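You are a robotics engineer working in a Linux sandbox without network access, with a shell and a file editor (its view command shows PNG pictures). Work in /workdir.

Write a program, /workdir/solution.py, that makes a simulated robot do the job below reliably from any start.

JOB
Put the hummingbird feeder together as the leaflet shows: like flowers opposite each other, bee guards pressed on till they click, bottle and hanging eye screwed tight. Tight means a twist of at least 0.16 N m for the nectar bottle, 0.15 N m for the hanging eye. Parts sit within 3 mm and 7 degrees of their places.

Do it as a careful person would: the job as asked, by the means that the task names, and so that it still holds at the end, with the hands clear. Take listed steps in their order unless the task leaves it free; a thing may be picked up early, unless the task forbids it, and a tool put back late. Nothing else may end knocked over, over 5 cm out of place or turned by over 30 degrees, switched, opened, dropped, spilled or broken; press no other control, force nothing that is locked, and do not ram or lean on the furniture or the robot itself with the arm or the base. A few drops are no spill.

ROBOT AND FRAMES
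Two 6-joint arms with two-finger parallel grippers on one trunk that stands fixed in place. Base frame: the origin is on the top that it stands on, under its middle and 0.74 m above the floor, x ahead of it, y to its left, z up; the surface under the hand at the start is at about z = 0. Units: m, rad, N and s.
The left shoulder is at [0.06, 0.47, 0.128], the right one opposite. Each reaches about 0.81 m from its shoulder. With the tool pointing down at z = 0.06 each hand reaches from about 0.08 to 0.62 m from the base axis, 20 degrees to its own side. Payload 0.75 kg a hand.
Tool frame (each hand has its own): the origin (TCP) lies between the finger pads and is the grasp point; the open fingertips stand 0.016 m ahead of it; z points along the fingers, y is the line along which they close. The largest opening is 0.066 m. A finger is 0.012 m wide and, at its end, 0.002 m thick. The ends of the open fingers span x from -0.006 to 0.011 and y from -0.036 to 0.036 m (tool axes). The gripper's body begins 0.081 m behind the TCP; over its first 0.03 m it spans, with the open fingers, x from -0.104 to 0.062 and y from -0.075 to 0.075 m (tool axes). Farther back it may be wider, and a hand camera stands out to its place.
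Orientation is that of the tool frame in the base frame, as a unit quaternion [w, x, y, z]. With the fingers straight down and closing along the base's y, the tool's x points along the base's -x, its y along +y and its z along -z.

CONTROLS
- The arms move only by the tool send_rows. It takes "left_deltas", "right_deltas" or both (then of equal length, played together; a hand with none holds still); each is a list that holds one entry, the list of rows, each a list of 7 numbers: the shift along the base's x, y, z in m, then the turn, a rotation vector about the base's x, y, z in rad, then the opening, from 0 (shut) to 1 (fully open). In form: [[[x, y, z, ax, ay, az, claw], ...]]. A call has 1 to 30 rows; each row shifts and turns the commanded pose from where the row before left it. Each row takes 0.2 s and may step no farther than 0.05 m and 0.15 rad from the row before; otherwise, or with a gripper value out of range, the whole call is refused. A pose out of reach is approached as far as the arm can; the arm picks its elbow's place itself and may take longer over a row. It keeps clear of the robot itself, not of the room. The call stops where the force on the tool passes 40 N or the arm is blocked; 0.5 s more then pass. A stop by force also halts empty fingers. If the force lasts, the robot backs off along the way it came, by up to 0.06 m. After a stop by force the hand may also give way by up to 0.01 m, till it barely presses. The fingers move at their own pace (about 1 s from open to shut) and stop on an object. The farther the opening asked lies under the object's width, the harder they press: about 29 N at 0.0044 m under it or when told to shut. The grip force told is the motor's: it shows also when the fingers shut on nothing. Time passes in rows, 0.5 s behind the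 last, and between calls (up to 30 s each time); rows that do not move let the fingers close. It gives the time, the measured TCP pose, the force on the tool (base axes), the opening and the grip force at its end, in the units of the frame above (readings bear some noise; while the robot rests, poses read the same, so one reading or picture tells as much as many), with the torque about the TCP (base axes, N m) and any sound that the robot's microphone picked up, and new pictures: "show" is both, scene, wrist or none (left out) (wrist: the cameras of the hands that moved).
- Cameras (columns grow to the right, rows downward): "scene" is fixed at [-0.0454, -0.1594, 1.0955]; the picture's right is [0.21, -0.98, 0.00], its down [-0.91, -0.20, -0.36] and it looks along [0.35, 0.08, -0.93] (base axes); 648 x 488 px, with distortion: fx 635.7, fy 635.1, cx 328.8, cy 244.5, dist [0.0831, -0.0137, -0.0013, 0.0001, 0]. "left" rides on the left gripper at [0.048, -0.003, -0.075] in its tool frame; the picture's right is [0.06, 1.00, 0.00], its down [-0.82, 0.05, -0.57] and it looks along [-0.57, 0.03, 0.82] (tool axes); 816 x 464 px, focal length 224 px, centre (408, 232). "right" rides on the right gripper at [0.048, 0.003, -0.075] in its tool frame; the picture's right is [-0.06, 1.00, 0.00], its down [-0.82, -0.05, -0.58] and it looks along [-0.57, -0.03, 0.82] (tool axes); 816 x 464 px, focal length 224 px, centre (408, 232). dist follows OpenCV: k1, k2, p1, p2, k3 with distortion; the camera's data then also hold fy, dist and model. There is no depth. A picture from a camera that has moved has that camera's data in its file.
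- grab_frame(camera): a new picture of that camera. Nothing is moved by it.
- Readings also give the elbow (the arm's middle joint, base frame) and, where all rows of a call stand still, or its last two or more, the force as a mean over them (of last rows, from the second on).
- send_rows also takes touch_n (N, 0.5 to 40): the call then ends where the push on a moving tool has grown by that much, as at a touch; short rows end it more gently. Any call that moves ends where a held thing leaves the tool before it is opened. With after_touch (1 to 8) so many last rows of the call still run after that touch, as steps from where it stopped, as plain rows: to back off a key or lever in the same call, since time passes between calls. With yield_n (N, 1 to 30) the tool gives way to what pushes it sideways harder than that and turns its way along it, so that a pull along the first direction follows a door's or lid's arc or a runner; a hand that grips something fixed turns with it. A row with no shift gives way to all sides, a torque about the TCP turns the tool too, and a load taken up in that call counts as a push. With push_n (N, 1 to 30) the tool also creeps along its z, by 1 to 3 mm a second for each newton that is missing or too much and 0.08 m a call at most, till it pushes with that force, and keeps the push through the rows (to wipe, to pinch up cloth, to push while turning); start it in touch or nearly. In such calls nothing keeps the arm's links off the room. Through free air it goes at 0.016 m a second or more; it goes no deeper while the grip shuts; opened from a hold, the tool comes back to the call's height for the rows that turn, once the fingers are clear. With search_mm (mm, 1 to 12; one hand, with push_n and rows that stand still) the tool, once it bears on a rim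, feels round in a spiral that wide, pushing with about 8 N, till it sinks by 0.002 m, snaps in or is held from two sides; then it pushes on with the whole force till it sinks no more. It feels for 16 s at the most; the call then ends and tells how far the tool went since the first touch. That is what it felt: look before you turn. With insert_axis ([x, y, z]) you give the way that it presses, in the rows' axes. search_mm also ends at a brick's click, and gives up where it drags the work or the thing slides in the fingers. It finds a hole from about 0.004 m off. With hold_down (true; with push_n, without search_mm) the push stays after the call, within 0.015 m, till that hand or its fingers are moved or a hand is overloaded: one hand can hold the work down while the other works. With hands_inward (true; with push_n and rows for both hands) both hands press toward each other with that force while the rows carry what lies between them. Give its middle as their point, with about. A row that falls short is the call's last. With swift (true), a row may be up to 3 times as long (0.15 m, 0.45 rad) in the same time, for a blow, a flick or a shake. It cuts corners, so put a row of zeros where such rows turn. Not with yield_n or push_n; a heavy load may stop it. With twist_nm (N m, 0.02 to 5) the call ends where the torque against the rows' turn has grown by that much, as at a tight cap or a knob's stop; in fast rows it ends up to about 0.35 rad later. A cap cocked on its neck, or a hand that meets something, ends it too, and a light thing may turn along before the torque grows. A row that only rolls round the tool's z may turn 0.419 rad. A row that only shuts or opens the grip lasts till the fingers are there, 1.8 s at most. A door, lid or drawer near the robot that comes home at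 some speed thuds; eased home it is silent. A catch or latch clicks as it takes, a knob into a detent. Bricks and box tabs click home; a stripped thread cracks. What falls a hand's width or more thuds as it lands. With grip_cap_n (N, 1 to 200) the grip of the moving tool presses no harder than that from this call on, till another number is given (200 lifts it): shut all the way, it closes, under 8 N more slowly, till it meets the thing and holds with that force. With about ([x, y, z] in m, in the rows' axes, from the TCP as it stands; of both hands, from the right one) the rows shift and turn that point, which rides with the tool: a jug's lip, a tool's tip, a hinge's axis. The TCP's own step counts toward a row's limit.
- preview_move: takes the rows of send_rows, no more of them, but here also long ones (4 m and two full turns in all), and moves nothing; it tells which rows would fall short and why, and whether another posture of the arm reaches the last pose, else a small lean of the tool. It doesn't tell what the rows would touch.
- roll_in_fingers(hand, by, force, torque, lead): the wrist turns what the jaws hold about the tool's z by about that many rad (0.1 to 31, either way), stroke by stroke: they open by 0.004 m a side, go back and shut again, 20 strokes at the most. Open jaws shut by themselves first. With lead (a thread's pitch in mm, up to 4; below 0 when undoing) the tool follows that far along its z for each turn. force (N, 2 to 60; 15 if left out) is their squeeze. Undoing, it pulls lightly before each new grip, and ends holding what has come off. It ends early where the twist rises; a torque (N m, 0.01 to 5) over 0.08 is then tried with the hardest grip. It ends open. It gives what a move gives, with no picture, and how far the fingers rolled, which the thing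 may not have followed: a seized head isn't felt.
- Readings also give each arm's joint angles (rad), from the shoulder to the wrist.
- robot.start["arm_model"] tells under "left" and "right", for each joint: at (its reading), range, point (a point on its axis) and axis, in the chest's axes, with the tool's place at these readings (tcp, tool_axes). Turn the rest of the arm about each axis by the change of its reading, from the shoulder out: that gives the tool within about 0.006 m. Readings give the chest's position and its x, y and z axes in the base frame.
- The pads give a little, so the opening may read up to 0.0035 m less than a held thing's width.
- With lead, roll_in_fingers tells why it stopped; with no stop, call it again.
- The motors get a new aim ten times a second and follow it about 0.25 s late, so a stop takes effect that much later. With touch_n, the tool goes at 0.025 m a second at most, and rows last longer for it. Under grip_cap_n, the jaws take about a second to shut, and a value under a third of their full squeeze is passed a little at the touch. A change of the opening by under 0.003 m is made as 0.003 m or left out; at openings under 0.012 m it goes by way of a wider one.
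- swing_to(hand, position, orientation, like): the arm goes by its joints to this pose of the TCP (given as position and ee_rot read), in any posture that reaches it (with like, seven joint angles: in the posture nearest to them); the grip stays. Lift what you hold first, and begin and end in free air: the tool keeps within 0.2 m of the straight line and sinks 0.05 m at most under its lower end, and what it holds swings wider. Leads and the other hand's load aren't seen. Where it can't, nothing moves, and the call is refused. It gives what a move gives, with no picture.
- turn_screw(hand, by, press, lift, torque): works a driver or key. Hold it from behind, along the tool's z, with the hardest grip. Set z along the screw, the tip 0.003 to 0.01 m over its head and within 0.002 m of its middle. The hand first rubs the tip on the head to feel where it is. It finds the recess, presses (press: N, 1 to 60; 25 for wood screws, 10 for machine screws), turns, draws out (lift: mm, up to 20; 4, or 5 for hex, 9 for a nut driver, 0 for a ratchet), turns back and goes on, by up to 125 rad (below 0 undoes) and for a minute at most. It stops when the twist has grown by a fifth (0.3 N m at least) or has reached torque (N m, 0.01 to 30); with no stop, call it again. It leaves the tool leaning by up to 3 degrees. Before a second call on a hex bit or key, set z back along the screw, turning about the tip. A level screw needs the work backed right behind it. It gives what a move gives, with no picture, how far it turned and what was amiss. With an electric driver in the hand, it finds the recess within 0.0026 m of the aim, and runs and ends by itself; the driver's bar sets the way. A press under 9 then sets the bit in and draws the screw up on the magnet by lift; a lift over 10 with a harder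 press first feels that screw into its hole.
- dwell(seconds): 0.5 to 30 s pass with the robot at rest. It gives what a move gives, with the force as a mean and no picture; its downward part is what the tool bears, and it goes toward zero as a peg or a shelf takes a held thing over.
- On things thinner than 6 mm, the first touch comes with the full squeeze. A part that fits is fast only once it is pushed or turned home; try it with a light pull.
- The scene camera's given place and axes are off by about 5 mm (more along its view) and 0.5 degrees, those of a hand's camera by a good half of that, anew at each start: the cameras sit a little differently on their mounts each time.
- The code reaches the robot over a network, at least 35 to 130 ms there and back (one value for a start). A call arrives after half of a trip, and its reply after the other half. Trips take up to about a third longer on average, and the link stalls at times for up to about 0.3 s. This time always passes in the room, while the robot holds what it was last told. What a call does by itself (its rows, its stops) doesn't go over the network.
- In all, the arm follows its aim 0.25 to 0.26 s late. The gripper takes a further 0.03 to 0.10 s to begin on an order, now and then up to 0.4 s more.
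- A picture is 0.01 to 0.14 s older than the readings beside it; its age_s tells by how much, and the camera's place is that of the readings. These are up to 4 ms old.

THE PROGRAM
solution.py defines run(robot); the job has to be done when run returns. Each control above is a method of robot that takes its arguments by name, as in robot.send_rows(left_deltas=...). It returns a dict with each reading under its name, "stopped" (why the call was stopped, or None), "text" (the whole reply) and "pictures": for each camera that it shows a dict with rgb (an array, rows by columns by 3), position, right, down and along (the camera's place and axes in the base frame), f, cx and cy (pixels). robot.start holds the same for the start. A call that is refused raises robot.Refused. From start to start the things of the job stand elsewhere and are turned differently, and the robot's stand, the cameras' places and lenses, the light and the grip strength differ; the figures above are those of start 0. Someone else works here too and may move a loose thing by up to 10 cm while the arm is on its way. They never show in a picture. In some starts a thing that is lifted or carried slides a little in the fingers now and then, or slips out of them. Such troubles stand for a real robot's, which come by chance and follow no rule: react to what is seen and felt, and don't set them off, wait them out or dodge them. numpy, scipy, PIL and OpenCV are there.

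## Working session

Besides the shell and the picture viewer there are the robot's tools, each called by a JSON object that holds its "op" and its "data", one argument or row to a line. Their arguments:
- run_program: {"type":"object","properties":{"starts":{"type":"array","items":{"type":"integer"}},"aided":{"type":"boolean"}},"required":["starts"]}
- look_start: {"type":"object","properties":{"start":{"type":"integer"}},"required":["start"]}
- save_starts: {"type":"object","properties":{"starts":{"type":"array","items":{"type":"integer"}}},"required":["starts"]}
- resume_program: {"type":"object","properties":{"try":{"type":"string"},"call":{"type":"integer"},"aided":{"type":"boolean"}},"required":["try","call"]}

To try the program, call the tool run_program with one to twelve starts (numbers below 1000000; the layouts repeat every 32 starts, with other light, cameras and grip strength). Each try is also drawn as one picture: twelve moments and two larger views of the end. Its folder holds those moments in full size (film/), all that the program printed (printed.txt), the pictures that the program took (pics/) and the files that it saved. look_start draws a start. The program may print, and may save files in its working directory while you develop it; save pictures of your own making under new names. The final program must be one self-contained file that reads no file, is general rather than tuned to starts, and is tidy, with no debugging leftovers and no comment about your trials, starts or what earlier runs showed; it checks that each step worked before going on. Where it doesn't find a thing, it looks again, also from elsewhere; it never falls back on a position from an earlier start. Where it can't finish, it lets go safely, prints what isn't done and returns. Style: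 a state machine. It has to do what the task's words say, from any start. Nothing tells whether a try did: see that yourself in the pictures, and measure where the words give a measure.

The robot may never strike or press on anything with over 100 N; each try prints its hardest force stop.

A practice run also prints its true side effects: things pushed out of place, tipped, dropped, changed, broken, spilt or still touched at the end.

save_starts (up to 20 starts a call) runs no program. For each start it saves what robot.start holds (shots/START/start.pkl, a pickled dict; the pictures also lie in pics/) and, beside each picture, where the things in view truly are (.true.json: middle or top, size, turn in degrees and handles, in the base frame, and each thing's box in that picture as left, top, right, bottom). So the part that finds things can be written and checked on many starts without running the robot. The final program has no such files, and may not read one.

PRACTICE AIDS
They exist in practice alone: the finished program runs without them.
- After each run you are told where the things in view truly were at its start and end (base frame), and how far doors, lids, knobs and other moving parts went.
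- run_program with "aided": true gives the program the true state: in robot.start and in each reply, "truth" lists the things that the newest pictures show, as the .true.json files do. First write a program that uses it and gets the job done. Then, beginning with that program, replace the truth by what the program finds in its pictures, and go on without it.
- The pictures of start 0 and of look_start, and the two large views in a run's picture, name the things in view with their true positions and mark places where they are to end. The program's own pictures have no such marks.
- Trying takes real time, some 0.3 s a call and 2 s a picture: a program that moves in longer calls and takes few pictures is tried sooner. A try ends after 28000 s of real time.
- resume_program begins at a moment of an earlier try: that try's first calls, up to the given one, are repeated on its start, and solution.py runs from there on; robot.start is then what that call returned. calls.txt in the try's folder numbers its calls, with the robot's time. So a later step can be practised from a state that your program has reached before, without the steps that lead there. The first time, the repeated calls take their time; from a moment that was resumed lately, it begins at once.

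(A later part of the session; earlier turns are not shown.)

```bash
cd /workdir; grep -v "  bear\|fit yellow" runs/022_start32/log.txt | awk -F'[# ]' '$2>=318 && $2<=450' | cut -c1-170; grep -v "  bear" runs/022_start60/log.txt | grep -B9 -A2 TROUBLE | cut -c1-170; grep -B6 -A2 -m1 TROUBLE runs/022_start67/log.txt | cut -c1-200
```

```text
#318   held [ 1.7 -0.4 -0.7] w 0.0144 33.0 T(496 -286 z24 yaw37 tilt0)
#320      fit base 1.00/141 [-0.7 -1.   1.7] [0.  0.1 0.2]
#320      fit spout 0.74/35 [ 0.3 -0.2  0. ] [0. 0. 0.]
#322     settled 2 [ 0.6 -0.2  0.5]
#325     down 3 [ -0.3  -0.  -14.3] short -3.9 4.2
#326     slipped True [-4.9 -0.1  0.7] 26
#327 TROUBLE the bee guard has slipped in the fingers
#334     down 4 [  2.    0.8 -16.1] short 2.3 11.0
#334   let go [ 491.9 -287.2    2.3] [-10.8  -3.8  11. ]
#365 survey bas(260 -95) bot(186 -298 lying) ant(523 -403) bee(412 -83) bee(486 -288) han(362 101 lying)
#365 TAKE bee guard right score 4.8 [ 486.6 -288.4] -> [301.7 -63.6  55. ] tilts 0 0
#367   seen [ 487.5 -287.4] T(491 -283 z0 yaw46 tilt0)
#369   seen [ 487.9 -287.3] T(491 -283 z0 yaw46 tilt0)
#370     settled 1 [ 0.9 -0.9 -1.4]
#374   held [ 0.4 -0.2 -1. ] w 0.0148 32.8 T(489 -285 z17 yaw46 tilt1)
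#376      fit base 0.98/142 [-3.1  4.5  0.7] [-0.3  0.  -0.1]
#376      fit spout 0.00/10 [0. 0. 0.] [0. 0. 0.]
#380     settled 4 [ 0.6 -0.2  1. ]
#381     down 1 [ 1.4  1.7 -0.3] short 10.7 20.0
#382     slipped False [0. 0. 0.] 0
#385      fit base 0.82/150 [1.2 2.  0.8] [-0.2  0.  -0.1]
#385      fit spout 0.16/32 [ 0.1 -0.2 -0. ] [ 0.  0. -0.]
#387     settled 2 [-0.3  0.1  0.6]
#388     down 1 [ 1.1  2.3 -0.3] short 10.3 22.1
#389     slipped False [0. 0. 0.] 0
#392      fit base 0.87/154 [1.5 2.6 1.1] [-0.2 -0.  -0.1]
#392      fit spout 0.17/30 [-0.  0. -0.] [-0. -0.  0.]
#395     settled 3 [ 0.3 -0.5  0.2]
#396     down 1 [ 1.6  2.  -0.3] short 9.9 21.6
#397     slipped False [0. 0. 0.] 0
#400      fit base 0.85/153 [2.2 1.7 0.8] [-0.2 -0.1 -0.2]
#400      fit spout 0.16/31 [-0.6  0.8  0. ] [-0. -0.  0.]
#402     settled 2 [-0.   0.1  0.4]
#403     down 1 [ 0.7  0.9 -0.2] short 10.3 24.0
#404     slipped False [0. 0. 0.] 0
#407      fit base 0.82/153 [0.6 1.6 0.6] [-0.2 -0.   0.1]
#407      fit spout 0.14/28 [-0.5  1.   0. ] [-0. -0. -0.]
#411     settled 4 [-0.1 -0.2  0.6]
#412     down 1 [ 1.   2.4 -0.3] short 10.3 23.9
#413     slipped False [0. 0. 0.] 0
#416      fit base 0.88/155 [2.1 3.2 1. ] [-0.2 -0.  -0.1]
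#416      fit spout 0.04/23 [0.3 0.3 0. ] [-0.  0. -0.]
#419     settled 3 [0.6 0.2 0.6]
#420     down 1 [  0.2   0.5 -11.6] short -1.0 5.5
#421     slipped False [0. 0. 0.] 0
#421   in [ 0.7  0.7 -7. ] [1.8 0.2 5.5]
#421   let go [307.2 -48.9  48.9] [1.8 0.2 5.5]
#424   ON bee guard T(310 -48 z31 yaw57 tilt88) T(263 -74 z0 yaw104 tilt0)
#427      fit base 0.93/180 [-2.8  4.7  1.3] [-0.3 -0.   0. ]
#428     settled 1 [-0.4 -0.1 -0.5]
#432 TROUBLE a bee guard has not clicked
#266      fit base 0.81/152 [-0.5 -0.9  0.2] [ 0.1 -0.  -1. ]
#268     settled 2 [ 0.3 -0.1  0.7]
#271    ! heard: snap
#273 TAKE bee guard right score 4.8 [ 289.2 -246. ] -> [231.6 -63.4  55. ] tilts 0 0
#275      fit yellow 1.00/33 [-0.2 -0.1 -0.2] [-0.  -0.  -0.4]
#275   seen [ 289. -246.] T(285 -246 z0 yaw133 tilt0)
#277      fit yellow 1.00/42 [ 0.2  0.1 -0.1] [-0.  -0.   0.6]
#277   seen [ 289.2 -245.9] T(284 -246 z0 yaw133 tilt0)
#278     settled 1 [-0.4 -0.3 -0.4]
#280 TROUBLE the fingers do not hold the bee guard rightly
#310 survey bas(276 -89) bot(515 -409 lying) ant(350 -448) bee(415 -353) bee(207 -244) han(433 29 lying)
#310 TAKE bee guard right score 4.8 [ 207.1 -244.9] -> [232.3 -63.1  55. ] tilts 0 0
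#180      fit pink 0.92/117 [-0.3  0.2  0.7] [0.  0.  0.2]
#180   seen [ 346.3 -381.5] T(344 -382 z0 yaw-97 tilt0)
#183     settled 3 [ 0.3  1.5 -1. ]
#187      fit pink 0.76/109 [-0.7  0.4 -0.2] [ 0.6 -0.2 -0. ]
#187   held [ 0.9 -0.8 -0.7] w 0.0342 22.9 T(345 -381 z26 yaw-98 tilt0)
#188    ! heard: thud | stopped in row 30 (right hand): the held thing left the tool; the commanded pose is now the measured one
#188 TROUBLE the right arm was stopped: stopped in row 30 (right hand): the held thing left the tool; the commanded pose is now the measured one
#218 survey bas(247 -91) bot(369 -288) ant(423 -421) pin(240 -288) bee(377 -139) bee(0 -210) bee(247 -483) bee(10 -261) han(338 158 lying)
#218 TAKE pink flower right score 4.7 [ 240.  -288.2] -> [213.5 -52.2  55. ] tilts 0 0
```

```bash
cd /workdir; wc -l src/*.py
```

```text
   97 src/10_geometry.py
  220 src/20_vision.py
   68 src/30_parts.py
   95 src/32_kinds.py
   49 src/35_room.py
  306 src/40_arm.py
  179 src/45_finding.py
   93 src/50_calibration.py
  200 src/55_scene.py
  267 src/60_handling.py
  276 src/70_mounting.py
   94 src/80_machine.py
 1944 total
```

```bash
cd /workdir; cat src/0*.py src/10_geometry.py src/20_vision.py
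```

```text
import collections
import contextlib
import copy
import enum
import math

import cv2
import numpy as np
from scipy.optimize import least_squares
from scipy.spatial.transform import Rotation

UP = np.array([0.0, 0.0, 1.0])
NEVER = -math.inf


# ---------------------------------------------------------------- geometry

def turn(vector):
    return cv2.Rodrigues(np.asarray(vector, float))[0]


def turn_of(matrix):
    return Rotation.from_matrix(matrix).as_rotvec()


def about_y(angle):
    c, s = math.cos(angle), math.sin(angle)
    return np.array([[c, 0.0, s], [0.0, 1.0, 0.0], [-s, 0.0, c]])


def about_z(angle):
    c, s = math.cos(angle), math.sin(angle)
    return np.array([[c, -s, 0.0], [s, c, 0.0], [0.0, 0.0, 1.0]])


def frame(position=(0, 0, 0), axes=None):
    result = np.eye(4)
    result[:3, 3] = position
    if axes is not None:
        result[:3, :3] = axes
    return result


def inverse(pose):
    return frame(-pose[:3, :3].T @ pose[:3, 3], pose[:3, :3].T)


def carry(pose, points):
    return np.asarray(points) @ pose[:3, :3].T + pose[:3, 3]


def shifted(pose, shift):
    return frame(pose[:3, 3] + shift, pose[:3, :3])


def norm(vector):
    return float(np.linalg.norm(vector))


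def unit(vector):
    return np.asarray(vector, float) / max(norm(vector), 1e-12)


def wrap(angle, period=2 * math.pi):
    return (angle + period / 2) % period - period / 2


def heading(vector):
    return math.atan2(vector[1], vector[0])


def angle_between(a, b):
    return math.atan2(norm(np.cross(a, b)), float(np.dot(a, b)))


def bend(a, b):
    """The smallest turn that takes direction a to direction b."""
    return turn(unit(np.cross(a, b)) * angle_between(a, b))


def on_table(x, y, yaw=0.0):
    return frame([x, y, 0.0], about_z(yaw))


def levelled(pose):
    return on_table(*pose[:2, 3], heading(pose[:3, 0]))


def wrap_spin(axes, fold):
    """The turn of these axes, as a vector, for a thing that looks the same fold times a turn."""
    spin = heading(axes[:, 0])
    return turn_of(axes @ about_z(wrap(spin, 2 * math.pi / fold) - spin))


def hand_axes(yaw, pitch=0.0):
    """Fingers down, camera looking along the heading yaw; pitch points the fingers that way too."""
    return about_z(yaw) @ about_y(math.pi - pitch)


# ------------------------------------------------------------------ vision

WOOD = np.array([190.0, 157.0, 116.0], np.float32)


def ramp(value, low, high):
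    return np.clip((value - low) / (high - low), 0.0, 1.0)


def tints(rgb):
    r, g, b = rgb[..., 0], rgb[..., 1], rgb[..., 2]
    return (r - g) / (r + g + 12), (g - b) / (g + b + 12), rgb.max(axis=-1)


def likeness(colour, rgb):
    """How much (0 to 1) white-balanced pixels look like the named colour."""
    warm, sallow, bright = tints(rgb)
    if colour == "red":
        return ramp(warm - 0.5 * np.abs(sallow), 0.13, 0.33)
    if colour == "green":
        return ramp(warm, 0.02, -0.14)
    if colour == "yellow":
        return ramp(sallow - 0.7 * np.abs(warm), 0.17, 0.33)
    if colour == "pink":
        return ramp(warm - 1.5 * sallow, 0.0, 0.2) * ramp(sallow + 0.3 * (0.3 - warm), 0.1, 0.04) * ramp(warm, 0.5, 0.4)
    if colour == "white":
        return ramp(np.abs(warm) + np.abs(sallow), 0.17, 0.08) * ramp(bright, 70, 110)
    if colour == "glossy red":
        glare = ramp(sallow - 0.15 * warm, 0.05, 0.02) * ramp(bright, 175, 205) * ramp(warm, 0.0, 0.03)
        return np.maximum(likeness("red", rgb), glare)
    if colour == "glass":
        return np.maximum(likeness("white", rgb), likeness("red", rgb))
    if colour == "dark":
        return ramp(bright, 150, 90)
    if colour == "black":
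        return ramp(bright, 115, 75) * ramp(np.abs(warm) + np.abs(sallow), 0.24, 0.12)
    return ramp(np.abs(warm - 0.09) + np.abs(sallow - 0.15), 0.2, 0.12)


class Shape:
    """A part as its colour, convex solids whose union makes its outline, and rims of dark holes."""

    def __init__(self, colour, solids, holes=()):
        self.colour, self.solids, self.holes = colour, solids, holes


def circle(radius, z, centre=(0.0, 0.0), count=48):
    a = np.linspace(0, 2 * math.pi, count, endpoint=False)
    return np.stack([centre[0] + radius * np.cos(a), centre[1] + radius * np.sin(a), np.full(count, z)], axis=1)


def lathe(profile, centre=(0.0, 0.0), count=48):
    return np.vstack([circle(radius, z, centre, count) for radius, z in profile])


class View:
    """One picture with the camera's pose, white-balanced on the table's wood."""

    def __init__(self, picture, camera):
        self.camera, self.focal = camera, picture["f"]
        self.middle = np.array([picture["cx"], picture["cy"]]) - 0.5
        rgb = np.asarray(picture["rgb"], np.float32)
        self.size = np.array(rgb.shape[1::-1])
        self.rgb = cv2.GaussianBlur(rgb, (0, 0), 0.6) * (WOOD / self.wood_in(rgb))
        self.hidden = np.zeros(rgb.shape[:2], np.uint8)

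    def wood_in(self, rgb):
        v, u = np.mgrid[2:rgb.shape[0]:6, 2:rgb.shape[1]:6]
        pixels, spots = rgb[v, u].reshape(-1, 3), self.on_level(np.stack([u.ravel(), v.ravel()], 1), 0.0)
        warm, sallow, bright = tints(pixels)
        keep = ((np.abs(spots[:, 0] - 0.3) < 0.35) & (np.abs(spots[:, 1]) < 0.55) & (bright > 75)
                & (np.abs(warm - 0.06) < 0.14) & (sallow > -0.06) & (sallow < 0.35))
        return np.median(pixels[keep], axis=0) if keep.sum() > 200 else WOOD

    def project(self, points):
        local = (np.asarray(points) - self.camera[:3, 3]) @ self.camera[:3, :3]
        return self.focal * local[..., :2] / np.maximum(local[..., 2:], 0.004) + self.middle

    def rays(self, pixels):
        flat = (np.asarray(pixels, float) - self.middle) / self.focal
        return np.concatenate([flat, np.ones(flat.shape[:-1] + (1,))], axis=-1) @ self.camera[:3, :3].T

    def on_level(self, pixels, z):
        rays = self.rays(pixels)
        return self.camera[:3, 3] + rays * (z - self.camera[2, 3]) / np.minimum(rays[..., 2:], -1e-6)

    def sample(self, pixels, image=None):
        grid = pixels.astype(np.float32)
        return cv2.remap(self.rgb if image is None else image, grid[..., 0], grid[..., 1], cv2.INTER_LINEAR,
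                         borderMode=cv2.BORDER_REPLICATE)

    def marked(self, mask, pixels):
        """Whether pixels lie in the mask or outside of the picture."""
        whole = np.round(pixels).astype(int)
        inside = np.clip(whole, 0, self.size - 1)
        return (mask[inside[..., 1], inside[..., 0]] > 0) | (whole != inside).any(axis=-1)

    def read(self, image, points):
        """An image's values at these points, and whether each is in plain and steep enough view."""
        pixels = self.project(points)
        whole = np.clip(np.round(pixels).astype(int), 0, self.size - 1)
        offset = points - self.camera[:3, 3]
        steep = (np.hypot(offset[..., 0], offset[..., 1]) < -1.5 * offset[..., 2]) & (offset @ self.camera[:3, 2] > 0.02)
        return image[whole[..., 1], whole[..., 0]], steep & ~self.marked(self.hidden, pixels)

    def outline_of(self, solids, pose):
        mask = np.zeros_like(self.hidden)
        for solid in solids:
            points = carry(pose, solid)
            points = points[(points - self.camera[:3, 3]) @ self.camera[:3, 2] > 0.004]
            if len(points):
                hull = cv2.convexHull(np.clip(self.project(points), -4000, 4000).astype(np.float32))
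                cv2.fillConvexPoly(mask, np.round(hull[:, 0] * 16).astype(np.int32), 1, shift=4)
        return mask

    def without(self, solids, pose, margin=2, spared=()):
        """The same view with these solids hidden."""
        view = copy.copy(self)
        mask = cv2.dilate(self.outline_of(solids, pose), np.ones((2 * margin + 1,) * 2, np.uint8))
        view.hidden = self.hidden | (mask & ~self.outline_of(spared, pose))
        return view

    def share(self, shape, pose):
        """How much of what is in view of the shape has its colour."""
        inside = (self.outline_of(shape.solids, pose) > 0) & (self.hidden == 0)
        return float(likeness(shape.colour, self.rgb[inside]).sum() / (inside.sum() + 1))

    def contour(self, shape, pose):
        """Visible points of the shape's outline and hole rims, their normals in the picture, and which are rims."""
        mask = self.outline_of(shape.solids, pose)
        points, normals, rims = [], [], []
        for solid, is_rim in [(s, False) for s in shape.solids] + [(h, True) for h in shape.holes]:
            flat = np.clip(self.project(carry(pose, solid)), -4000, 4000)
            corner = cv2.convexHull(flat.astype(np.float32), returnPoints=False)[:, 0]
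            after = np.roll(corner, -1)
            sides = flat[after] - flat[corner]
            lengths = np.linalg.norm(sides, axis=1) + 1e-9
            ends = np.cumsum(lengths)
            marks = np.linspace(0, ends[-1], int(np.clip(ends[-1] / 2.5, 10, 200)), endpoint=False)
            side = np.searchsorted(ends, marks, side="right")
            share = (1 - (ends[side] - marks) / lengths[side])[:, None]
            point = solid[corner[side]] * (1 - share) + solid[after[side]] * share
            normal = sides[side][:, ::-1] * [1, -1] / lengths[side, None]
            where = self.project(carry(pose, point))
            normal *= np.sign(np.sum(normal * (where - flat[corner].mean(axis=0)), axis=1))[:, None]
            seen = ~(self.marked(self.hidden, where + 2 * normal) | self.marked(self.hidden, where - 2 * normal))
            if not is_rim:
                seen &= ~self.marked(mask, where + 1.8 * normal)
            points.append(point[seen])
            normals.append(normal[seen])
            rims.append(np.full(seen.sum(), is_rim))
        return np.vstack(points), np.vstack(normals), np.concatenate(rims)

    def edges(self, colour, where, normals, rims, reach):
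        """How far along the normals the picture's edges lie, and whether one was found."""
        span = 5
        steps = np.arange(-2 * reach - span - 2, 2 * reach + span + 3) / 2
        line = where[:, None] + steps[:, None] * normals[:, None]
        rgb = self.sample(line)
        like, light = likeness(colour, rgb), np.log(rgb.max(axis=-1) + 15)
        signal = np.where(rims[:, None], -1.6 * light, like)
        total = np.cumsum(np.pad(signal, ((0, 0), (1, 0))), axis=1)
        k = np.arange(span + 2, len(steps) - span - 2)
        drop = (total[:, k] - total[:, k - span] - total[:, k + span + 1] + total[:, k + 1]) / span
        drop = np.where(rims[:, None], drop * like[:, k + span], drop)
        blocked = self.marked(self.hidden, line)
        drop *= ~(blocked[:, k - span] | blocked[:, k + span])
        best = np.argmax(drop * np.exp(-0.5 * (steps[k] / (1.2 * reach)) ** 2), axis=1)
        rows = np.arange(len(where))
        found, centre = drop[rows, best] > 0.25, k[best]
        window = rgb[rows[:, None], centre[:, None] + np.arange(-span, span + 1)]
        inner, outer = window[:, :2].mean(axis=1), window[:, -2:].mean(axis=1)
        contrast = np.sum((inner - outer) ** 2, axis=1)
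        mix = np.clip(np.einsum("nsc,nc->ns", window - outer[:, None], inner - outer) / (contrast[:, None] + 1), 0, 1)
        return steps[centre] + (mix.sum(axis=1) - span - 0.5) / 2, found & (contrast > 150)


class Fit:
    """A pose with the share of the visible contour that agrees with it, and how much of it was visible."""

    def __init__(self, pose, agreement=0.0, points=0, spread=None):
        self.pose, self.agreement, self.points, self.spread = pose, agreement, points, spread

    @property
    def merit(self):
        return self.agreement * math.sqrt(self.points)

    def good(self, agreement=0.55, points=16):
        return self.agreement >= agreement and self.points >= points


def fit(view, shape, guess, doubt, reaches=(8, 4, 2, 2), axes=np.eye(3)):
    """Moves a shape onto the picture's edges. doubt: sigmas of the guess's shift and turn along these axes."""
    pose, own = guess, np.kron(np.eye(2), guess[:3, :3].T @ axes)
    weight = own @ np.diag(1 / np.square(doubt)) @ own.T
    for reach in reaches:
        points, normals, rims = view.contour(shape, pose)
        if len(points) < 6:
            return Fit(guess)
        where = view.project(carry(pose, points))
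        offsets, found = view.edges(shape.colour, where, normals, rims, reach)
        if found.sum() < 5:
            return Fit(guess, 0.0, len(points))
        target = (where + offsets[:, None] * normals)[found]
        model, normal = points[found], normals[found]
        for scale in (reach, reach / 2, reach / 3):
            now = view.project(carry(pose, model))
            miss = np.sum((target - now) * normal, axis=1)
            moves = [np.broadcast_to(axis, model.shape) for axis in np.eye(3)] + [np.cross(a, model) for a in np.eye(3)]
            slope = np.stack([np.sum((view.project(carry(pose, model + 1e-5 * m)) - now) * normal, axis=1) / 1e-5
                              for m in moves], axis=1)
            trust = 0.5 / (1 + (miss / scale) ** 2) ** 2
            back = inverse(pose) @ guess
            gain = slope.T @ (slope * trust[:, None]) + weight
            change = np.linalg.solve(gain, slope.T @ (trust * miss) + weight @ np.r_[back[:3, 3], turn_of(back[:3, :3])])
            pose = pose @ frame(change[:3], turn(change[3:]))
    miss = np.sum((target - view.project(carry(pose, model))) * normal, axis=1)
    return Fit(pose, float(np.sum(np.abs(miss) < 1.2)) / len(points), len(points), np.linalg.inv(gain))cat: 'src/0*.py': No such file or directory
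```

```bash
cd /workdir; cat src/30_parts.py src/32_kinds.py src/35_room.py
```

```text
# -------------------------------------------------------------------- parts

MM = 0.001
FULL_OPENING = 0.066
SPOUTS = [np.array([0.052 * math.cos(a), 0.052 * math.sin(a), 0.0]) for a in np.radians([45, 135, 225, 315])]
SPOUT_TOP, COLLAR_TOP = 0.055, 0.047


def turned(*profile, centre=(0.0, 0.0), count=48):
    """A round solid from (radius, height) pairs in millimetres."""
    return lathe(np.array(profile) * MM, centre, count)


COLLAR = turned((23.5, 34), (23.5, 47))
ROUND_BASE = Shape("red", [turned((76, 6), (76, 11), count=72), turned((72, 11), (72, 28.5), (68.4, 34), count=72), COLLAR],
                   [circle(0.019, COLLAR_TOP)])
SPOUT = Shape("red", [turned((4, 46), (4, 54), (3, 55), count=16)], [circle(0.0016, SPOUT_TOP, count=12)])
STEMS, BORES = ([points + spout for spout in SPOUTS] for points in (SPOUT.solids[0], SPOUT.holes[0]))
BASE = Shape("red", ROUND_BASE.solids + STEMS, ROUND_BASE.holes + BORES)
RINGED_BASE = Shape("red", [turned((73.5, 22.7), (72, 28.5), (68.4, 34), count=72), COLLAR] + STEMS, BASE.holes)


def hoop(profile, count, corners=3):
    """A ring with this cross-section, (radius, height) pairs in millimetres, as convex pieces."""
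    return [np.array([[r * math.cos(a), r * math.sin(a), z] for r, z in profile
                      for a in np.linspace(k, k + 1, corners) * 2 * math.pi / count]) * MM for k in range(count)]


def tube(radius, z, thickness):
    return circle(thickness, 0, (radius, z), 8)[:, :2]


PETALS = circle(0.01155, 0, count=5)
FLOWERS = {colour: Shape(colour, [turned((6.85, 5.7), (6.85, 11.6), centre=p, count=14) for p in PETALS]
                         + [turned((10.5, 5.7), (10.5, 12), count=20)], [circle(0.00485, 0.012, count=16)])
           for colour in ("pink", "white")}
GUARD = Shape("yellow", [turned((7.85, 0), (7.85, 10.9), (4.2, 14.5), count=24)])
MOAT = Shape("green", [turned((23.4, 0), (27.7, 17.2))], [circle(0.0045, 0.011, count=16)])
SPOKE = np.array([[r, y, z] for r in (78, 97) for y in (-2.6, 2.6) for z in (0.8, 4)]) * MM
RING = Shape("green", hoop([(74.3, 0), (74.3, 11.7), (78.2, 11.7), (78.2, 0)], 24) + hoop(tube(97.4, 2.6, 2.5), 24)
             + [SPOKE @ about_z(k * math.pi / 4).T for k in range(8)])
EYE_RING_HEIGHT = 0.0307
EYE = Shape("black", [turned((11.4, -0.2), (11.4, 11.5), (7.5, 17.5), count=24)]
            + [piece[:, [0, 2, 1]] + UP * EYE_RING_HEIGHT for piece in hoop(tube(14, 0, 3.5), 12, 2)])
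CAP_TOP, STUD_TOP, HUB_TOP = 0.122, 0.141, 0.011
CAP = Shape("glossy red", [turned((23, 119), (23, 122)), turned((3.5, 122), (3.5, 141), count=16)])
STUD = Shape("red", [turned((3.5, 133), (3.5, 141), count=16)])
BOTTLE = Shape("glossy red", CAP.solids + [turned((22.8, 14.7), (22.8, 17.4))])
GLASS = [turned((17.8, 0.3), (17.8, 15), count=24), turned((20.8, 17.4), (20.8, 26.3), count=24),
         turned((20.8, 26.3), (27.5, 47), (27.5, 113.3), (22.6, 119), count=24)]
WHOLE_BOTTLE = Shape("glass", BOTTLE.solids + GLASS)
LEAFLET_LEAN = math.radians(27)
LEAFLET = np.array([[0.0, y, z] for y in np.linspace(-0.215, 0.215, 20) for z in np.linspace(-0.005, 0.305, 16)])


def mirrored(points, opening):
    return [(np.array(points) * MM + [0, opening / 2, 0]) * [1, side, 1] for side in (-1, 1)]


def fingers(opening):
    return mirrored([[8.4, -0.1, 15.2], [-1.5, -0.1, 15.2], [8.4, 1.6, 15.2],
                     [19.1, 27, -40], [-21.4, 5.4, -40], [-21.4, 27, -40]], opening)


def finger_roots(opening):
    return mirrored([[27, 17, -40], [27, 300, -40], [-24, 4, -40], [-30, 4, -55], [-200, 4, -60], [-200, 300, -60]], opening)


TIP = np.array([0.0034, 0.0, 0.0152])


def every(count, first=0.0):
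    return first + np.arange(count) * 2 * math.pi / count


class Grip:
    """Where the pads take a part (mm): its width there, the heights on it, and how far behind the fingertips."""

    def __init__(self, width, force, heights, depth, spins=None, aside=0.0, on_axis=False):
        self.width, self.force, self.spins = width * MM, force, spins
        self.spots = [np.array([0.0, y, z]) * MM for z in heights for y in sorted({aside, -aside})]
        self.pad = TIP * [not on_axis, 0, 1] - UP * depth * MM
        self.opening = min(self.width + 0.018, FULL_OPENING)

    def grasps(self, pose, lean):
        """Poses of the hand in the part's axes that close level."""
        spins = every(24, heading(pose[2, :2])) if self.spins is None else self.spins
        return [frame(about_z(spin) @ spot, hand_axes(spin, lean)) @ frame(-self.pad)
                for spot in self.spots for spin in spins if abs(pose[2, :3] @ about_z(spin)[:, 1]) < 0.2]


class Kind:
    """A sort of part: its looks and grips, upright and lying, and the room it takes (discs of height and radius, mm)."""

    def __init__(self, name, count, shape, discs, grip, lying_grip=None, lying_shape=None, studs=(), slack=0.0):
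        self.name, self.count, self.shape, self.grip, self.slack = name, count, shape, grip, slack
        self.lying_shape, self.lying_grip = lying_shape or shape, lying_grip or grip
        self.discs = np.array([[0, 0, z * MM, r * MM] for z, r in discs] + list(studs))
        self.radius, self.middle = self.discs[:, 3].max(), UP * self.discs[:, 2].max() / 2
        self.hull = np.vstack([circle(r, z, (x, y), 8 if r < 0.05 else 16) for x, y, z, r in self.discs])
        self.skin = np.vstack(self.lying_shape.solids + [circle(r, z, (x, y)) for x, y, z, r in self.discs if r > 0.02 or z == 0])

    def shape_at(self, pose):
        return self.shape if pose[2, 2] > 0.9 else self.lying_shape

    def cylinders(self, pose):
        lean = norm(pose[:2, 2])
        return [(x, y, radius, z + radius * lean)
                for (x, y, z), radius in zip(carry(pose, self.discs[:, :3]), self.discs[:, 3])]

    def resting(self, place, axes):
        """The pose with these axes that touches the table, with the part's middle over place."""
        return frame([*(place[:2] - axes[:2] @ self.middle), -(self.skin @ axes[2]).min()], axes)


FEEDER_BASE = Kind("base", 1, BASE, [(0, 70), (11, 76), (34, 72), (47, 23.5)], Grip(47, 40, [43], 6),
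                   studs=[[*spout[:2], SPOUT_TOP, 0.004] for spout in SPOUTS])
PERCH_RING = Kind("perch ring", 1, RING, [(0, 78), (3, 100), (12, 78)], Grip(3.9, 40, [9], 3.5, every(8, math.pi / 8), 76.2))
PINK_FLOWER, WHITE_FLOWER = (Kind(f"{colour} flower", 2, FLOWERS[colour], [(0, 8), (12, 18)],
                                  Grip(35, 25, [8.6], 5.6, every(10, math.pi / 2))) for colour in ("pink", "white"))
BEE_GUARD = Kind("bee guard", 4, GUARD, [(0, 7.85), (11, 7.85), (14.5, 4.2)], Grip(15.7, 40, [7], 5), slack=0.28)
NECTAR_BOTTLE = Kind("bottle", 1, CAP, [(0, 18), (17, 23), (48, 29), (70, 29), (91, 29), (112, 29), (122, 23), (141, 3.5)],
                     Grip(58, 40, [100], 14, on_axis=True), Grip(58, 40, [80, 100, 60], 9), WHOLE_BOTTLE)
ANT_MOAT = Kind("ant moat", 1, MOAT, [(0, 23.4), (17.2, 27.7)], Grip(55.4, 15, [16], 10))
HANGING_EYE = Kind("hanging eye", 1, EYE, [(0, 11.4), (11.5, 11.4), (30.7, 17.5), (48, 5)],
                   Grip(7, 40, [42], 18, every(2), on_axis=True), Grip(35, 25, [30.7], 2.5, every(2, math.pi / 2)), slack=0.28)
LOOSE_KINDS = (PERCH_RING, NECTAR_BOTTLE, ANT_MOAT, PINK_FLOWER, WHITE_FLOWER, BEE_GUARD, HANGING_EYE)
FEEDER_GRIP = Grip(58, 40, [134], 14, on_axis=True)


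class Part:
    """One part; seat is its pose in the base's axes once it is on, and it is fast once that is checked."""

    def __init__(self, kind, pose):
        self.kind, self.pose, self.seat, self.fast, self.riders = kind, pose, None, False, []

    @property
    def upright(self):
        return self.pose[2, 2] > 0.9

    @property
    def shape(self):
        return self.kind.shape_at(self.pose)

    @property
    def grip(self):
        if any(rider.kind is NECTAR_BOTTLE for rider in self.riders):
            return FEEDER_GRIP
        return self.kind.grip if self.upright else self.kind.lying_grip

    @property
    def place(self):
        return carry(self.pose, self.kind.middle)[:2]

    @property
    def whole(self):
        return [self] + self.riders

    @property
    def hull(self):
        return np.vstack([self.kind.hull] + [carry(rider.seat, rider.kind.hull) for rider in self.riders])


# ---------------------------------------------------------------- clearance

BODY = np.array([[x, y, z] for z in (-0.081, -0.13) for x, y in
                 [(0.062, -0.03), (0.062, 0), (0.062, 0.03), (-0.104, -0.025), (-0.104, 0.025), (-0.07, -0.03), (-0.07, 0.03)]
                 + [(x, y) for x in (-0.035, 0.0, 0.035) for y in (-0.075, -0.04, 0.04, 0.075)]]
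                + [[0.062, y, -0.066] for y in (-0.02, 0.02)] + [[0.0, 0.0, -0.07]])
FINGER = np.array([[x, y, z] for xs, ys, z in [((-2, 8), (2,), 15), ((-7, 11), (8,), 0), ((-12, 14), (15,), -14),
                                              ((-17, 17), (3, 22), -28), ((-22, 25), (5, 22, 40), -40),
                                              ((-30, 25), (5, 42), -62)] for x in xs for y in ys])
FIXTURES = [(0.0, 0.0, 0.05, 0.06), (-0.02, 0.0, 0.04, 1.0), (0.03, 0.47, 0.12, 0.05), (0.03, -0.47, 0.12, 0.05),
            (0.06, 0.47, 0.075, 0.2), (0.06, -0.47, 0.075, 0.2)]


def beyond(*sides):
    """The distance from a convex body, given the distances beyond its sides."""
    return np.sqrt(sum(np.maximum(side, 0) ** 2 for side in sides)) + np.minimum(np.max(sides, axis=0), 0)


class Room:
    """What the arms keep clear of: the table, the leaflet and upright cylinders (x, y, radius, top)."""

    def __init__(self):
        self.things = {}
        self.put_leaflet(on_table(0.45, 0.0), 0.32)

    def put_leaflet(self, foot, half_width=0.22):
        self.panel, self.half_width = foot @ frame(axes=about_y(LEAFLET_LEAN)), half_width

    def from_leaflet(self, points):
        behind, aside, up = ((points - self.panel[:3, 3]) @ self.panel[:3, :3]).T
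        return beyond(-behind, np.abs(aside) - self.half_width, up - 0.3)

    def cylinders(self, without):
        return np.array(FIXTURES + [c for name, thing in self.things.items() if name not in without for c in thing]).T

    def gap(self, points, without=()):
        """The least distance of the points from anything but the named things."""
        x, y, radius, top = self.cylinders(without)
        apart = beyond(np.hypot(points[:, :1] - x, points[:, 1:2] - y) - radius, points[:, 2:] - top)
        least = min(apart.min(), self.from_leaflet(points).min())
        return float(least if "table" in without else min(least, points[:, 2].min()))

    def margin(self, places, without=()):
        """How far places on the table are from anything but the named things."""
        x, y, radius, _ = self.cylinders(without)
        apart = np.hypot(places[:, :1] - x, places[:, 1:2] - y) - radius
        return np.minimum(apart.min(axis=1), self.from_leaflet(np.c_[places, np.zeros(len(places))]))
```

```bash
cd /workdir; cat src/40_arm.py
```

```text
# -------------------------------------------------------------------- arms

UPPER_ARM, UPPER_BEND = math.hypot(0.05955, 0.3), math.atan2(0.05955, 0.3)
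FOREARM, WRIST_TO_TCP = 0.3, 0.1997
STIFFNESS = np.array([43.0, 265.0, 227.0, 10.0, 37.0, 10.4])
WRIST = np.vstack([circle(0.04, z, count=6) for z in (-0.17, -0.23)])
UNDER_FOREARM = np.array([[0.035, y, -z] for y in (-0.035, 0.035) for z in np.arange(0.05, 0.26, 0.04)])
SHOULDER = np.eye(6)[1]


class Trouble(Exception):
    """A step did not come out as it should."""


class Arm:
    """One arm: kinematics, the commanded joints, and moves that allow for the joints' friction."""

    def __init__(self, link, room, side):
        self.link, self.room, self.side = link, room, side
        self.load = np.zeros((0, 3))
        model = link.reply["arm_model"][side]
        self.sense = math.copysign(1.0, model["axis"][0][2])
        self.shoulder = np.array(model["point"][1]) + link.reply["chest position"]
        self.limits = np.delete(np.array(model["range"]), 2, axis=0) + [0.11, -0.11]
        self.home = frame([0.25, math.copysign(0.42, self.shoulder[1]), 0.25], hand_axes(0.0))
        self.zero, self.calibrated = np.zeros(6), False
        picture = link.reply["pictures"][side]
        axes = Rotation.from_matrix(np.array([picture["right"], picture["down"], picture["along"]]).T).as_matrix()
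        self.seat = inverse(self.read_pose) @ frame(picture["position"], axes)
        self.aim, self.adrift = self.joints, True
        self.opening = FULL_OPENING
        self.lead = np.array([[-3, -29, -16, -4, -14, -4], [3, 11, 2, 4, -2, 4]]) / 1000

    def reading(self, name):
        return np.array(self.link.reply[f"{self.side}_{name}"])

    @property
    def read_pose(self):
        w, x, y, z = self.reading("ee_rot")
        return frame(self.reading("position"), Rotation.from_quat([x, y, z, w]).as_matrix())

    @property
    def joints(self):
        rough = np.delete(self.reading("joint angles"), 2)
        fine = self.backward(self.read_pose, rough)
        return fine if fine is not None and np.abs(fine - rough).max() < 0.02 else rough

    @property
    def pose(self):
        return self.pose_at(self.joints)

    @property
    def width(self):
        return float(self.reading("gripper_width"))

    def distance(self, place):
        return norm(place[:2] - self.shoulder[:2])

    def pose_at(self, q):
        return self.forward(q + self.zero)

    def joints_for(self, pose):
        q = self.backward(pose)
        return None if q is None else q - self.zero

    def forward(self, q):
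        upper, fore = q[1] + UPPER_BEND, q[1] + q[2]
        waist = about_z(self.sense * q[0])
        wrist = self.shoulder + waist @ [UPPER_ARM * math.sin(upper) + FOREARM * math.sin(fore), 0,
                                         UPPER_ARM * math.cos(upper) + FOREARM * math.cos(fore)]
        axes = waist @ about_y(fore) @ about_z(self.sense * q[3]) @ about_y(q[4]) @ about_z(self.sense * q[5])
        return frame(wrist + WRIST_TO_TCP * axes[:, 2], axes)

    def backward(self, pose, near=None):
        """The joints for a pose, limits aside; the wrist is bent the way that it is in near."""
        wrist = pose[:3, 3] - WRIST_TO_TCP * pose[:3, 2] - self.shoulder
        span = norm(wrist)
        if not 0.05 < span < UPPER_ARM + FOREARM - 0.001:
            return None
        waist, slope = heading(wrist), math.atan2(norm(wrist[:2]), wrist[2])
        upper = slope - math.acos((UPPER_ARM ** 2 + span ** 2 - FOREARM ** 2) / (2 * UPPER_ARM * span))
        fore = slope + math.acos((FOREARM ** 2 + span ** 2 - UPPER_ARM ** 2) / (2 * FOREARM * span))
        rest = (about_z(waist) @ about_y(fore)).T @ pose[:3, :3]
        way = -1 if near is not None and near[4] < 0 else 1
        return np.array([self.sense * waist, upper - UPPER_BEND, fore - upper + UPPER_BEND,
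                         self.sense * math.atan2(way * rest[1, 2], way * rest[0, 2]),
                         way * math.acos(min(1.0, max(-1.0, rest[2, 2]))),
                         self.sense * math.atan2(way * rest[2, 1], -way * rest[2, 0])])

    def ease(self, pose):
        """How far (rad) a pose is from the joints' ends and from a straight elbow or wrist."""
        q = self.joints_for(pose)
        return -1.0 if q is None else self.ease_of(q)

    def ease_of(self, q):
        return min((q - self.limits[:, 0]).min(), (self.limits[:, 1] - q).min(),
                   q[2] - 0.4, q[4] - 0.2, 2.85 - q[2])

    def solve(self, pose):
        q = self.joints_for(pose)
        if q is None or (q < self.limits[:, 0]).any() or (q > self.limits[:, 1]).any():
            raise Trouble(f"the {self.side} arm cannot reach {pose[:3, 3].round(3)}")
        return q

    def row(self, start, end):
        a, b = self.forward(start), self.forward(end)
        return [*map(float, b[:3, 3] - a[:3, 3]), *map(float, turn_of(b[:3, :3] @ a[:3, :3].T)),
                self.opening / FULL_OPENING]

    def send(self, aims, free=True, **options):
        """Plays the commanded joints in order; gives why it stopped, or None."""
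        for first in range(0, len(aims), 30):
            part, before = aims[first:first + 30], self.joints
            rows = [self.row(a, b) for a, b in zip([self.aim] + part, part)]
            reply = self.link.call("send_rows", **{f"{self.side}_deltas": [rows]}, **options)
            stopped = reply["stopped"] or ("out of reach" if "out of reach" in reply["text"] else None)
            if stopped or "push_n" in options:
                self.aim, self.adrift = self.joints, True
                return stopped
            self.aim = part[-1]
        if free and len(part) > 1:
            last = part[-1] - part[-2]
            for j in np.flatnonzero((np.abs(last) > 0.0015) & (np.abs(self.joints - before) > 0.008) | (np.abs(last) > 0.02)):
                self.learn_lead(j, last[j], 0.6)
        return None

    def learn_lead(self, joint, way, gain):
        """Notes how far the command runs ahead of a joint that has just moved this way."""
        miss = np.clip(self.aim[joint] - self.joints[joint] - self.lead[int(way > 0), joint], -0.02, 0.02)
        self.lead[int(way > 0), joint] += gain * miss
        self.lead[int(way <= 0), joint] += 0.4 * gain * miss

    def led(self, goal, way):
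        return goal + np.where(way > 0, self.lead[1], self.lead[0])

    def anchor(self):
        """After a stop the commanded pose is only roughly known; a swing to where the hand is makes it known again."""
        if self.adrift:
            aim, self.adrift = self.joints + self.lead.mean(axis=0), False
            pose = self.forward(aim)
            x, y, z, w = Rotation.from_matrix(pose[:3, :3]).as_quat().tolist()
            with contextlib.suppress(Trouble):
                self.link.call("swing_to", hand=self.side, position=pose[:3, 3].tolist(), orientation=[w, x, y, z],
                               like=np.insert(aim, 2, 0.0).tolist())
                self.aim = aim

    def steps(self, start, end, step):
        for count in range(1, 200):
            path = [start + (end - start) * k / count for k in range(count + 1)]
            rows = [self.row(a, b) for a, b in zip(path, path[1:])]
            if (np.abs(end - start).max() / count < 0.14
                    and all(norm(r[:3]) <= step and norm(r[3:6]) <= 0.14 for r in rows)):
                return path[1:]

    def body(self, pose):
        """Points on the hand without its fingers, on the wrist and under the forearm."""
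        q = self.backward(pose)
        forearm = frame(pose[:3, 3] - WRIST_TO_TCP * pose[:3, 2], None if q is None else about_z(self.sense * q[0]) @ about_y(q[1] + q[2]))
        return np.vstack([carry(pose, np.vstack([BODY, WRIST])), carry(forearm, UNDER_FOREARM)])

    def outline(self, pose):
        """Points on the arm, its fingers and its load."""
        return np.vstack([self.body(pose), carry(pose, np.vstack(mirrored(FINGER, self.opening) + [self.load]))])

    def detours(self, start, goal):
        """Lists of joint waypoints between two postures, the more direct ones first."""
        def lifted(q, height, homeward):
            pose = self.pose_at(q)
            result = self.joints_for(shifted(pose, UP * height + homeward * unit((self.home - pose)[:3, 3] * [1, 1, 0])))
            return q - [0, 2 * height, 0, 0, 0, 0] if result is None or self.ease_of(result) < 0 else result

        yield []
        for detour in [(0.03, 0), (0.06, 0), (0.1, 0), (0.04, 0.06), (0.15, 0), (0.08, 0.12), (0.22, 0), (0.16, 0.16)]:
            first, last = lifted(start, *detour), lifted(goal, *detour)
            yield from ([first], [last], [first, last])
        chance = np.random.default_rng(0)
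        for _ in range(150):
            first, last = (lifted(end, chance.uniform(0.02, 0.12), 0.0) for end in (start, goal))
            via = first + chance.uniform() * (last - first) + chance.normal(0, [0.25, 0.3, 0.3, 0, 0.2, 0.5]) - [0, 0.25, 0, 0, 0, 0]
            if self.ease_of(via) > 0:
                yield [first, via, last]

    def route(self, goal):
        """Joint waypoints to the goal that keep clear of things, as direct as may be."""
        def gap(q):
            return self.room.gap(self.outline(self.pose_at(q)))

        start = self.joints
        ends, best = (gap(start), gap(goal)), (-1.0, [goal])
        for vias in self.detours(start, goal):
            path = [start] + vias + [goal]
            samples = np.vstack([np.linspace(a, b, 3 + int(np.abs(b - a).max() / 0.06)) for a, b in zip(path, path[1:])])
            slack = min(gap(q) - min(0.03, *(end - 0.002 + 0.05 * norm(q - at) for end, at in zip(ends, (start, goal))))
                        for q in samples)
            if slack >= 0:
                return path[1:]
            best = max(best, (slack, path[1:]), key=lambda option: option[0])
        if best[0] < -0.02:
            raise Trouble(f"the {self.side} arm has no free way")
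        return best[1]

    def through(self, waypoints, step=0.04):
        aims = [self.aim]
        for q in waypoints:
            aims += self.steps(aims[-1], q, step)
        return aims[1:]

    def must(self, aims, **options):
        stopped = self.send(aims, **options)
        if stopped:
            raise Trouble(f"the {self.side} arm was stopped: {stopped}")

    def travel(self, pose):
        """Goes through free air to the pose."""
        self.anchor()
        *vias, goal = self.route(self.solve(pose))
        self.must(self.through(vias + [self.led(goal, goal - (vias[-1] if vias else self.joints))]))

    def line(self, pose, step):
        """The commanded joints for a straight way from here to the pose."""
        start, now = self.pose, self.joints
        shift, twist = pose[:3, 3] - start[:3, 3], turn_of(pose[:3, :3] @ start[:3, :3].T)
        count = 1 + int(max(norm(shift) / step, norm(twist) / 0.1))
        path = [now] + [self.solve(frame(start[:3, 3] + shift * k / count, turn(twist * k / count) @ start[:3, :3]))
                        for k in range(1, count + 1)]
        moving, slack = np.ptp(path, axis=0) > 0.002, now + self.lead.mean(axis=0)
        aims = [self.led(now, path[1] - now)] + [self.led(b, b - a) for a, b in zip(path, path[1:])]
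        return self.through([np.where(moving, aim, slack) for aim in aims])

    def glide(self, pose, step=0.006):
        self.must(self.line(pose, step))

    def drops(self, q):
        """How far the tool sinks for each joint's turn (m per rad)."""
        return np.array([(self.forward(q) - self.forward(q + 1e-6 * step))[2, 3] / 1e-6 for step in np.eye(6)])

    def descend(self, pose, step, slack=0.001, give=0.007):
        """Goes straight down to the pose; where the tool is held up, the command ends about give beyond it."""
        self.must(self.line(pose, step), free=False)
        for extra in np.arange(0.0, give, 0.002):
            if not slack < self.pose[2, 3] - pose[2, 3] < give - extra:
                break
            nudge = SHOULDER * 0.001 / self.drops(self.joints)[1]
            self.must([self.aim + nudge, self.aim + 2 * nudge], free=False)

    def settle(self, pose, within=0.0007, tries=6, back=UP * 0.012, point=(0, 0, 0)):
        """Backs off and comes up to the pose again, each joint from the same side, till a point in the hand lands there."""
        goal = self.solve(pose)
        run = goal - self.solve(shifted(pose, back))
        way = np.where(run < -0.001, -1.0, 1.0)
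        run = way * np.maximum(np.abs(run), 0.012)
        for attempt in range(tries):
            aims = [self.led(goal - run, -way)] * 2 + [self.led(goal - run * k / 5, way) for k in range(5, -1, -1)]
            self.must(self.through(aims), free=False)
            for j in range(6):
                self.learn_lead(j, way[j], 0.5 if attempt else 0.9)
            miss = carry(self.pose, point) - carry(pose, point)
            along = miss @ unit(back)
            if norm(miss - along * unit(back)) < within and abs(along) < 0.002:
                break

    def bearing(self, q, push):
        """The command that leaves the joints at q while the tool presses down with this force."""
        aim = q + self.lead.mean(axis=0) + push * self.drops(q) / STIFFNESS
        return aim + SHOULDER * (self.lead[1] - self.lead[0]) / 2 * (push > 0)

    def bear(self, q, push, **options):
        return self.send(self.through([self.bearing(q, push)]), free=False, **options)

    def grip(self, opening, force=None):
        self.opening = min(max(opening, 0.0), FULL_OPENING)
        self.must([self.aim], **({"grip_cap_n": force} if force else {}))

    def shoot(self):
        picture = self.link.call("grab_frame", camera=self.side)["pictures"][self.side]
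        return Shot(self, picture, self.joints, self.width)

    def look(self):
        return self.shoot().view()


class Shot(collections.namedtuple("Shot", "arm picture joints width")):
    """A picture with the readings that place it once the arm is calibrated."""

    def view(self):
        hand = self.arm.pose_at(self.joints)
        view = View(self.picture, hand @ self.arm.seat)
        return view.without(fingers(self.width) + finger_roots(self.width), hand, 3 if self.arm.calibrated else 14)


class Link:
    """Keeps the robot's newest readings, and counts the clicks that it hears."""

    def __init__(self, robot):
        self.robot, self.reply, self.clicks = robot, dict(robot.start), 0

    def call(self, name, **arguments):
        try:
            reply = getattr(self.robot, name)(**arguments)
        except self.robot.Refused as refusal:
            raise Trouble(f"{name} was refused: {refusal}") from refusal
        self.reply.update(reply)
        self.clicks += any(line.startswith("heard") and ("snap" in line or "click" in line) for line in reply["text"].splitlines())
        return reply
```

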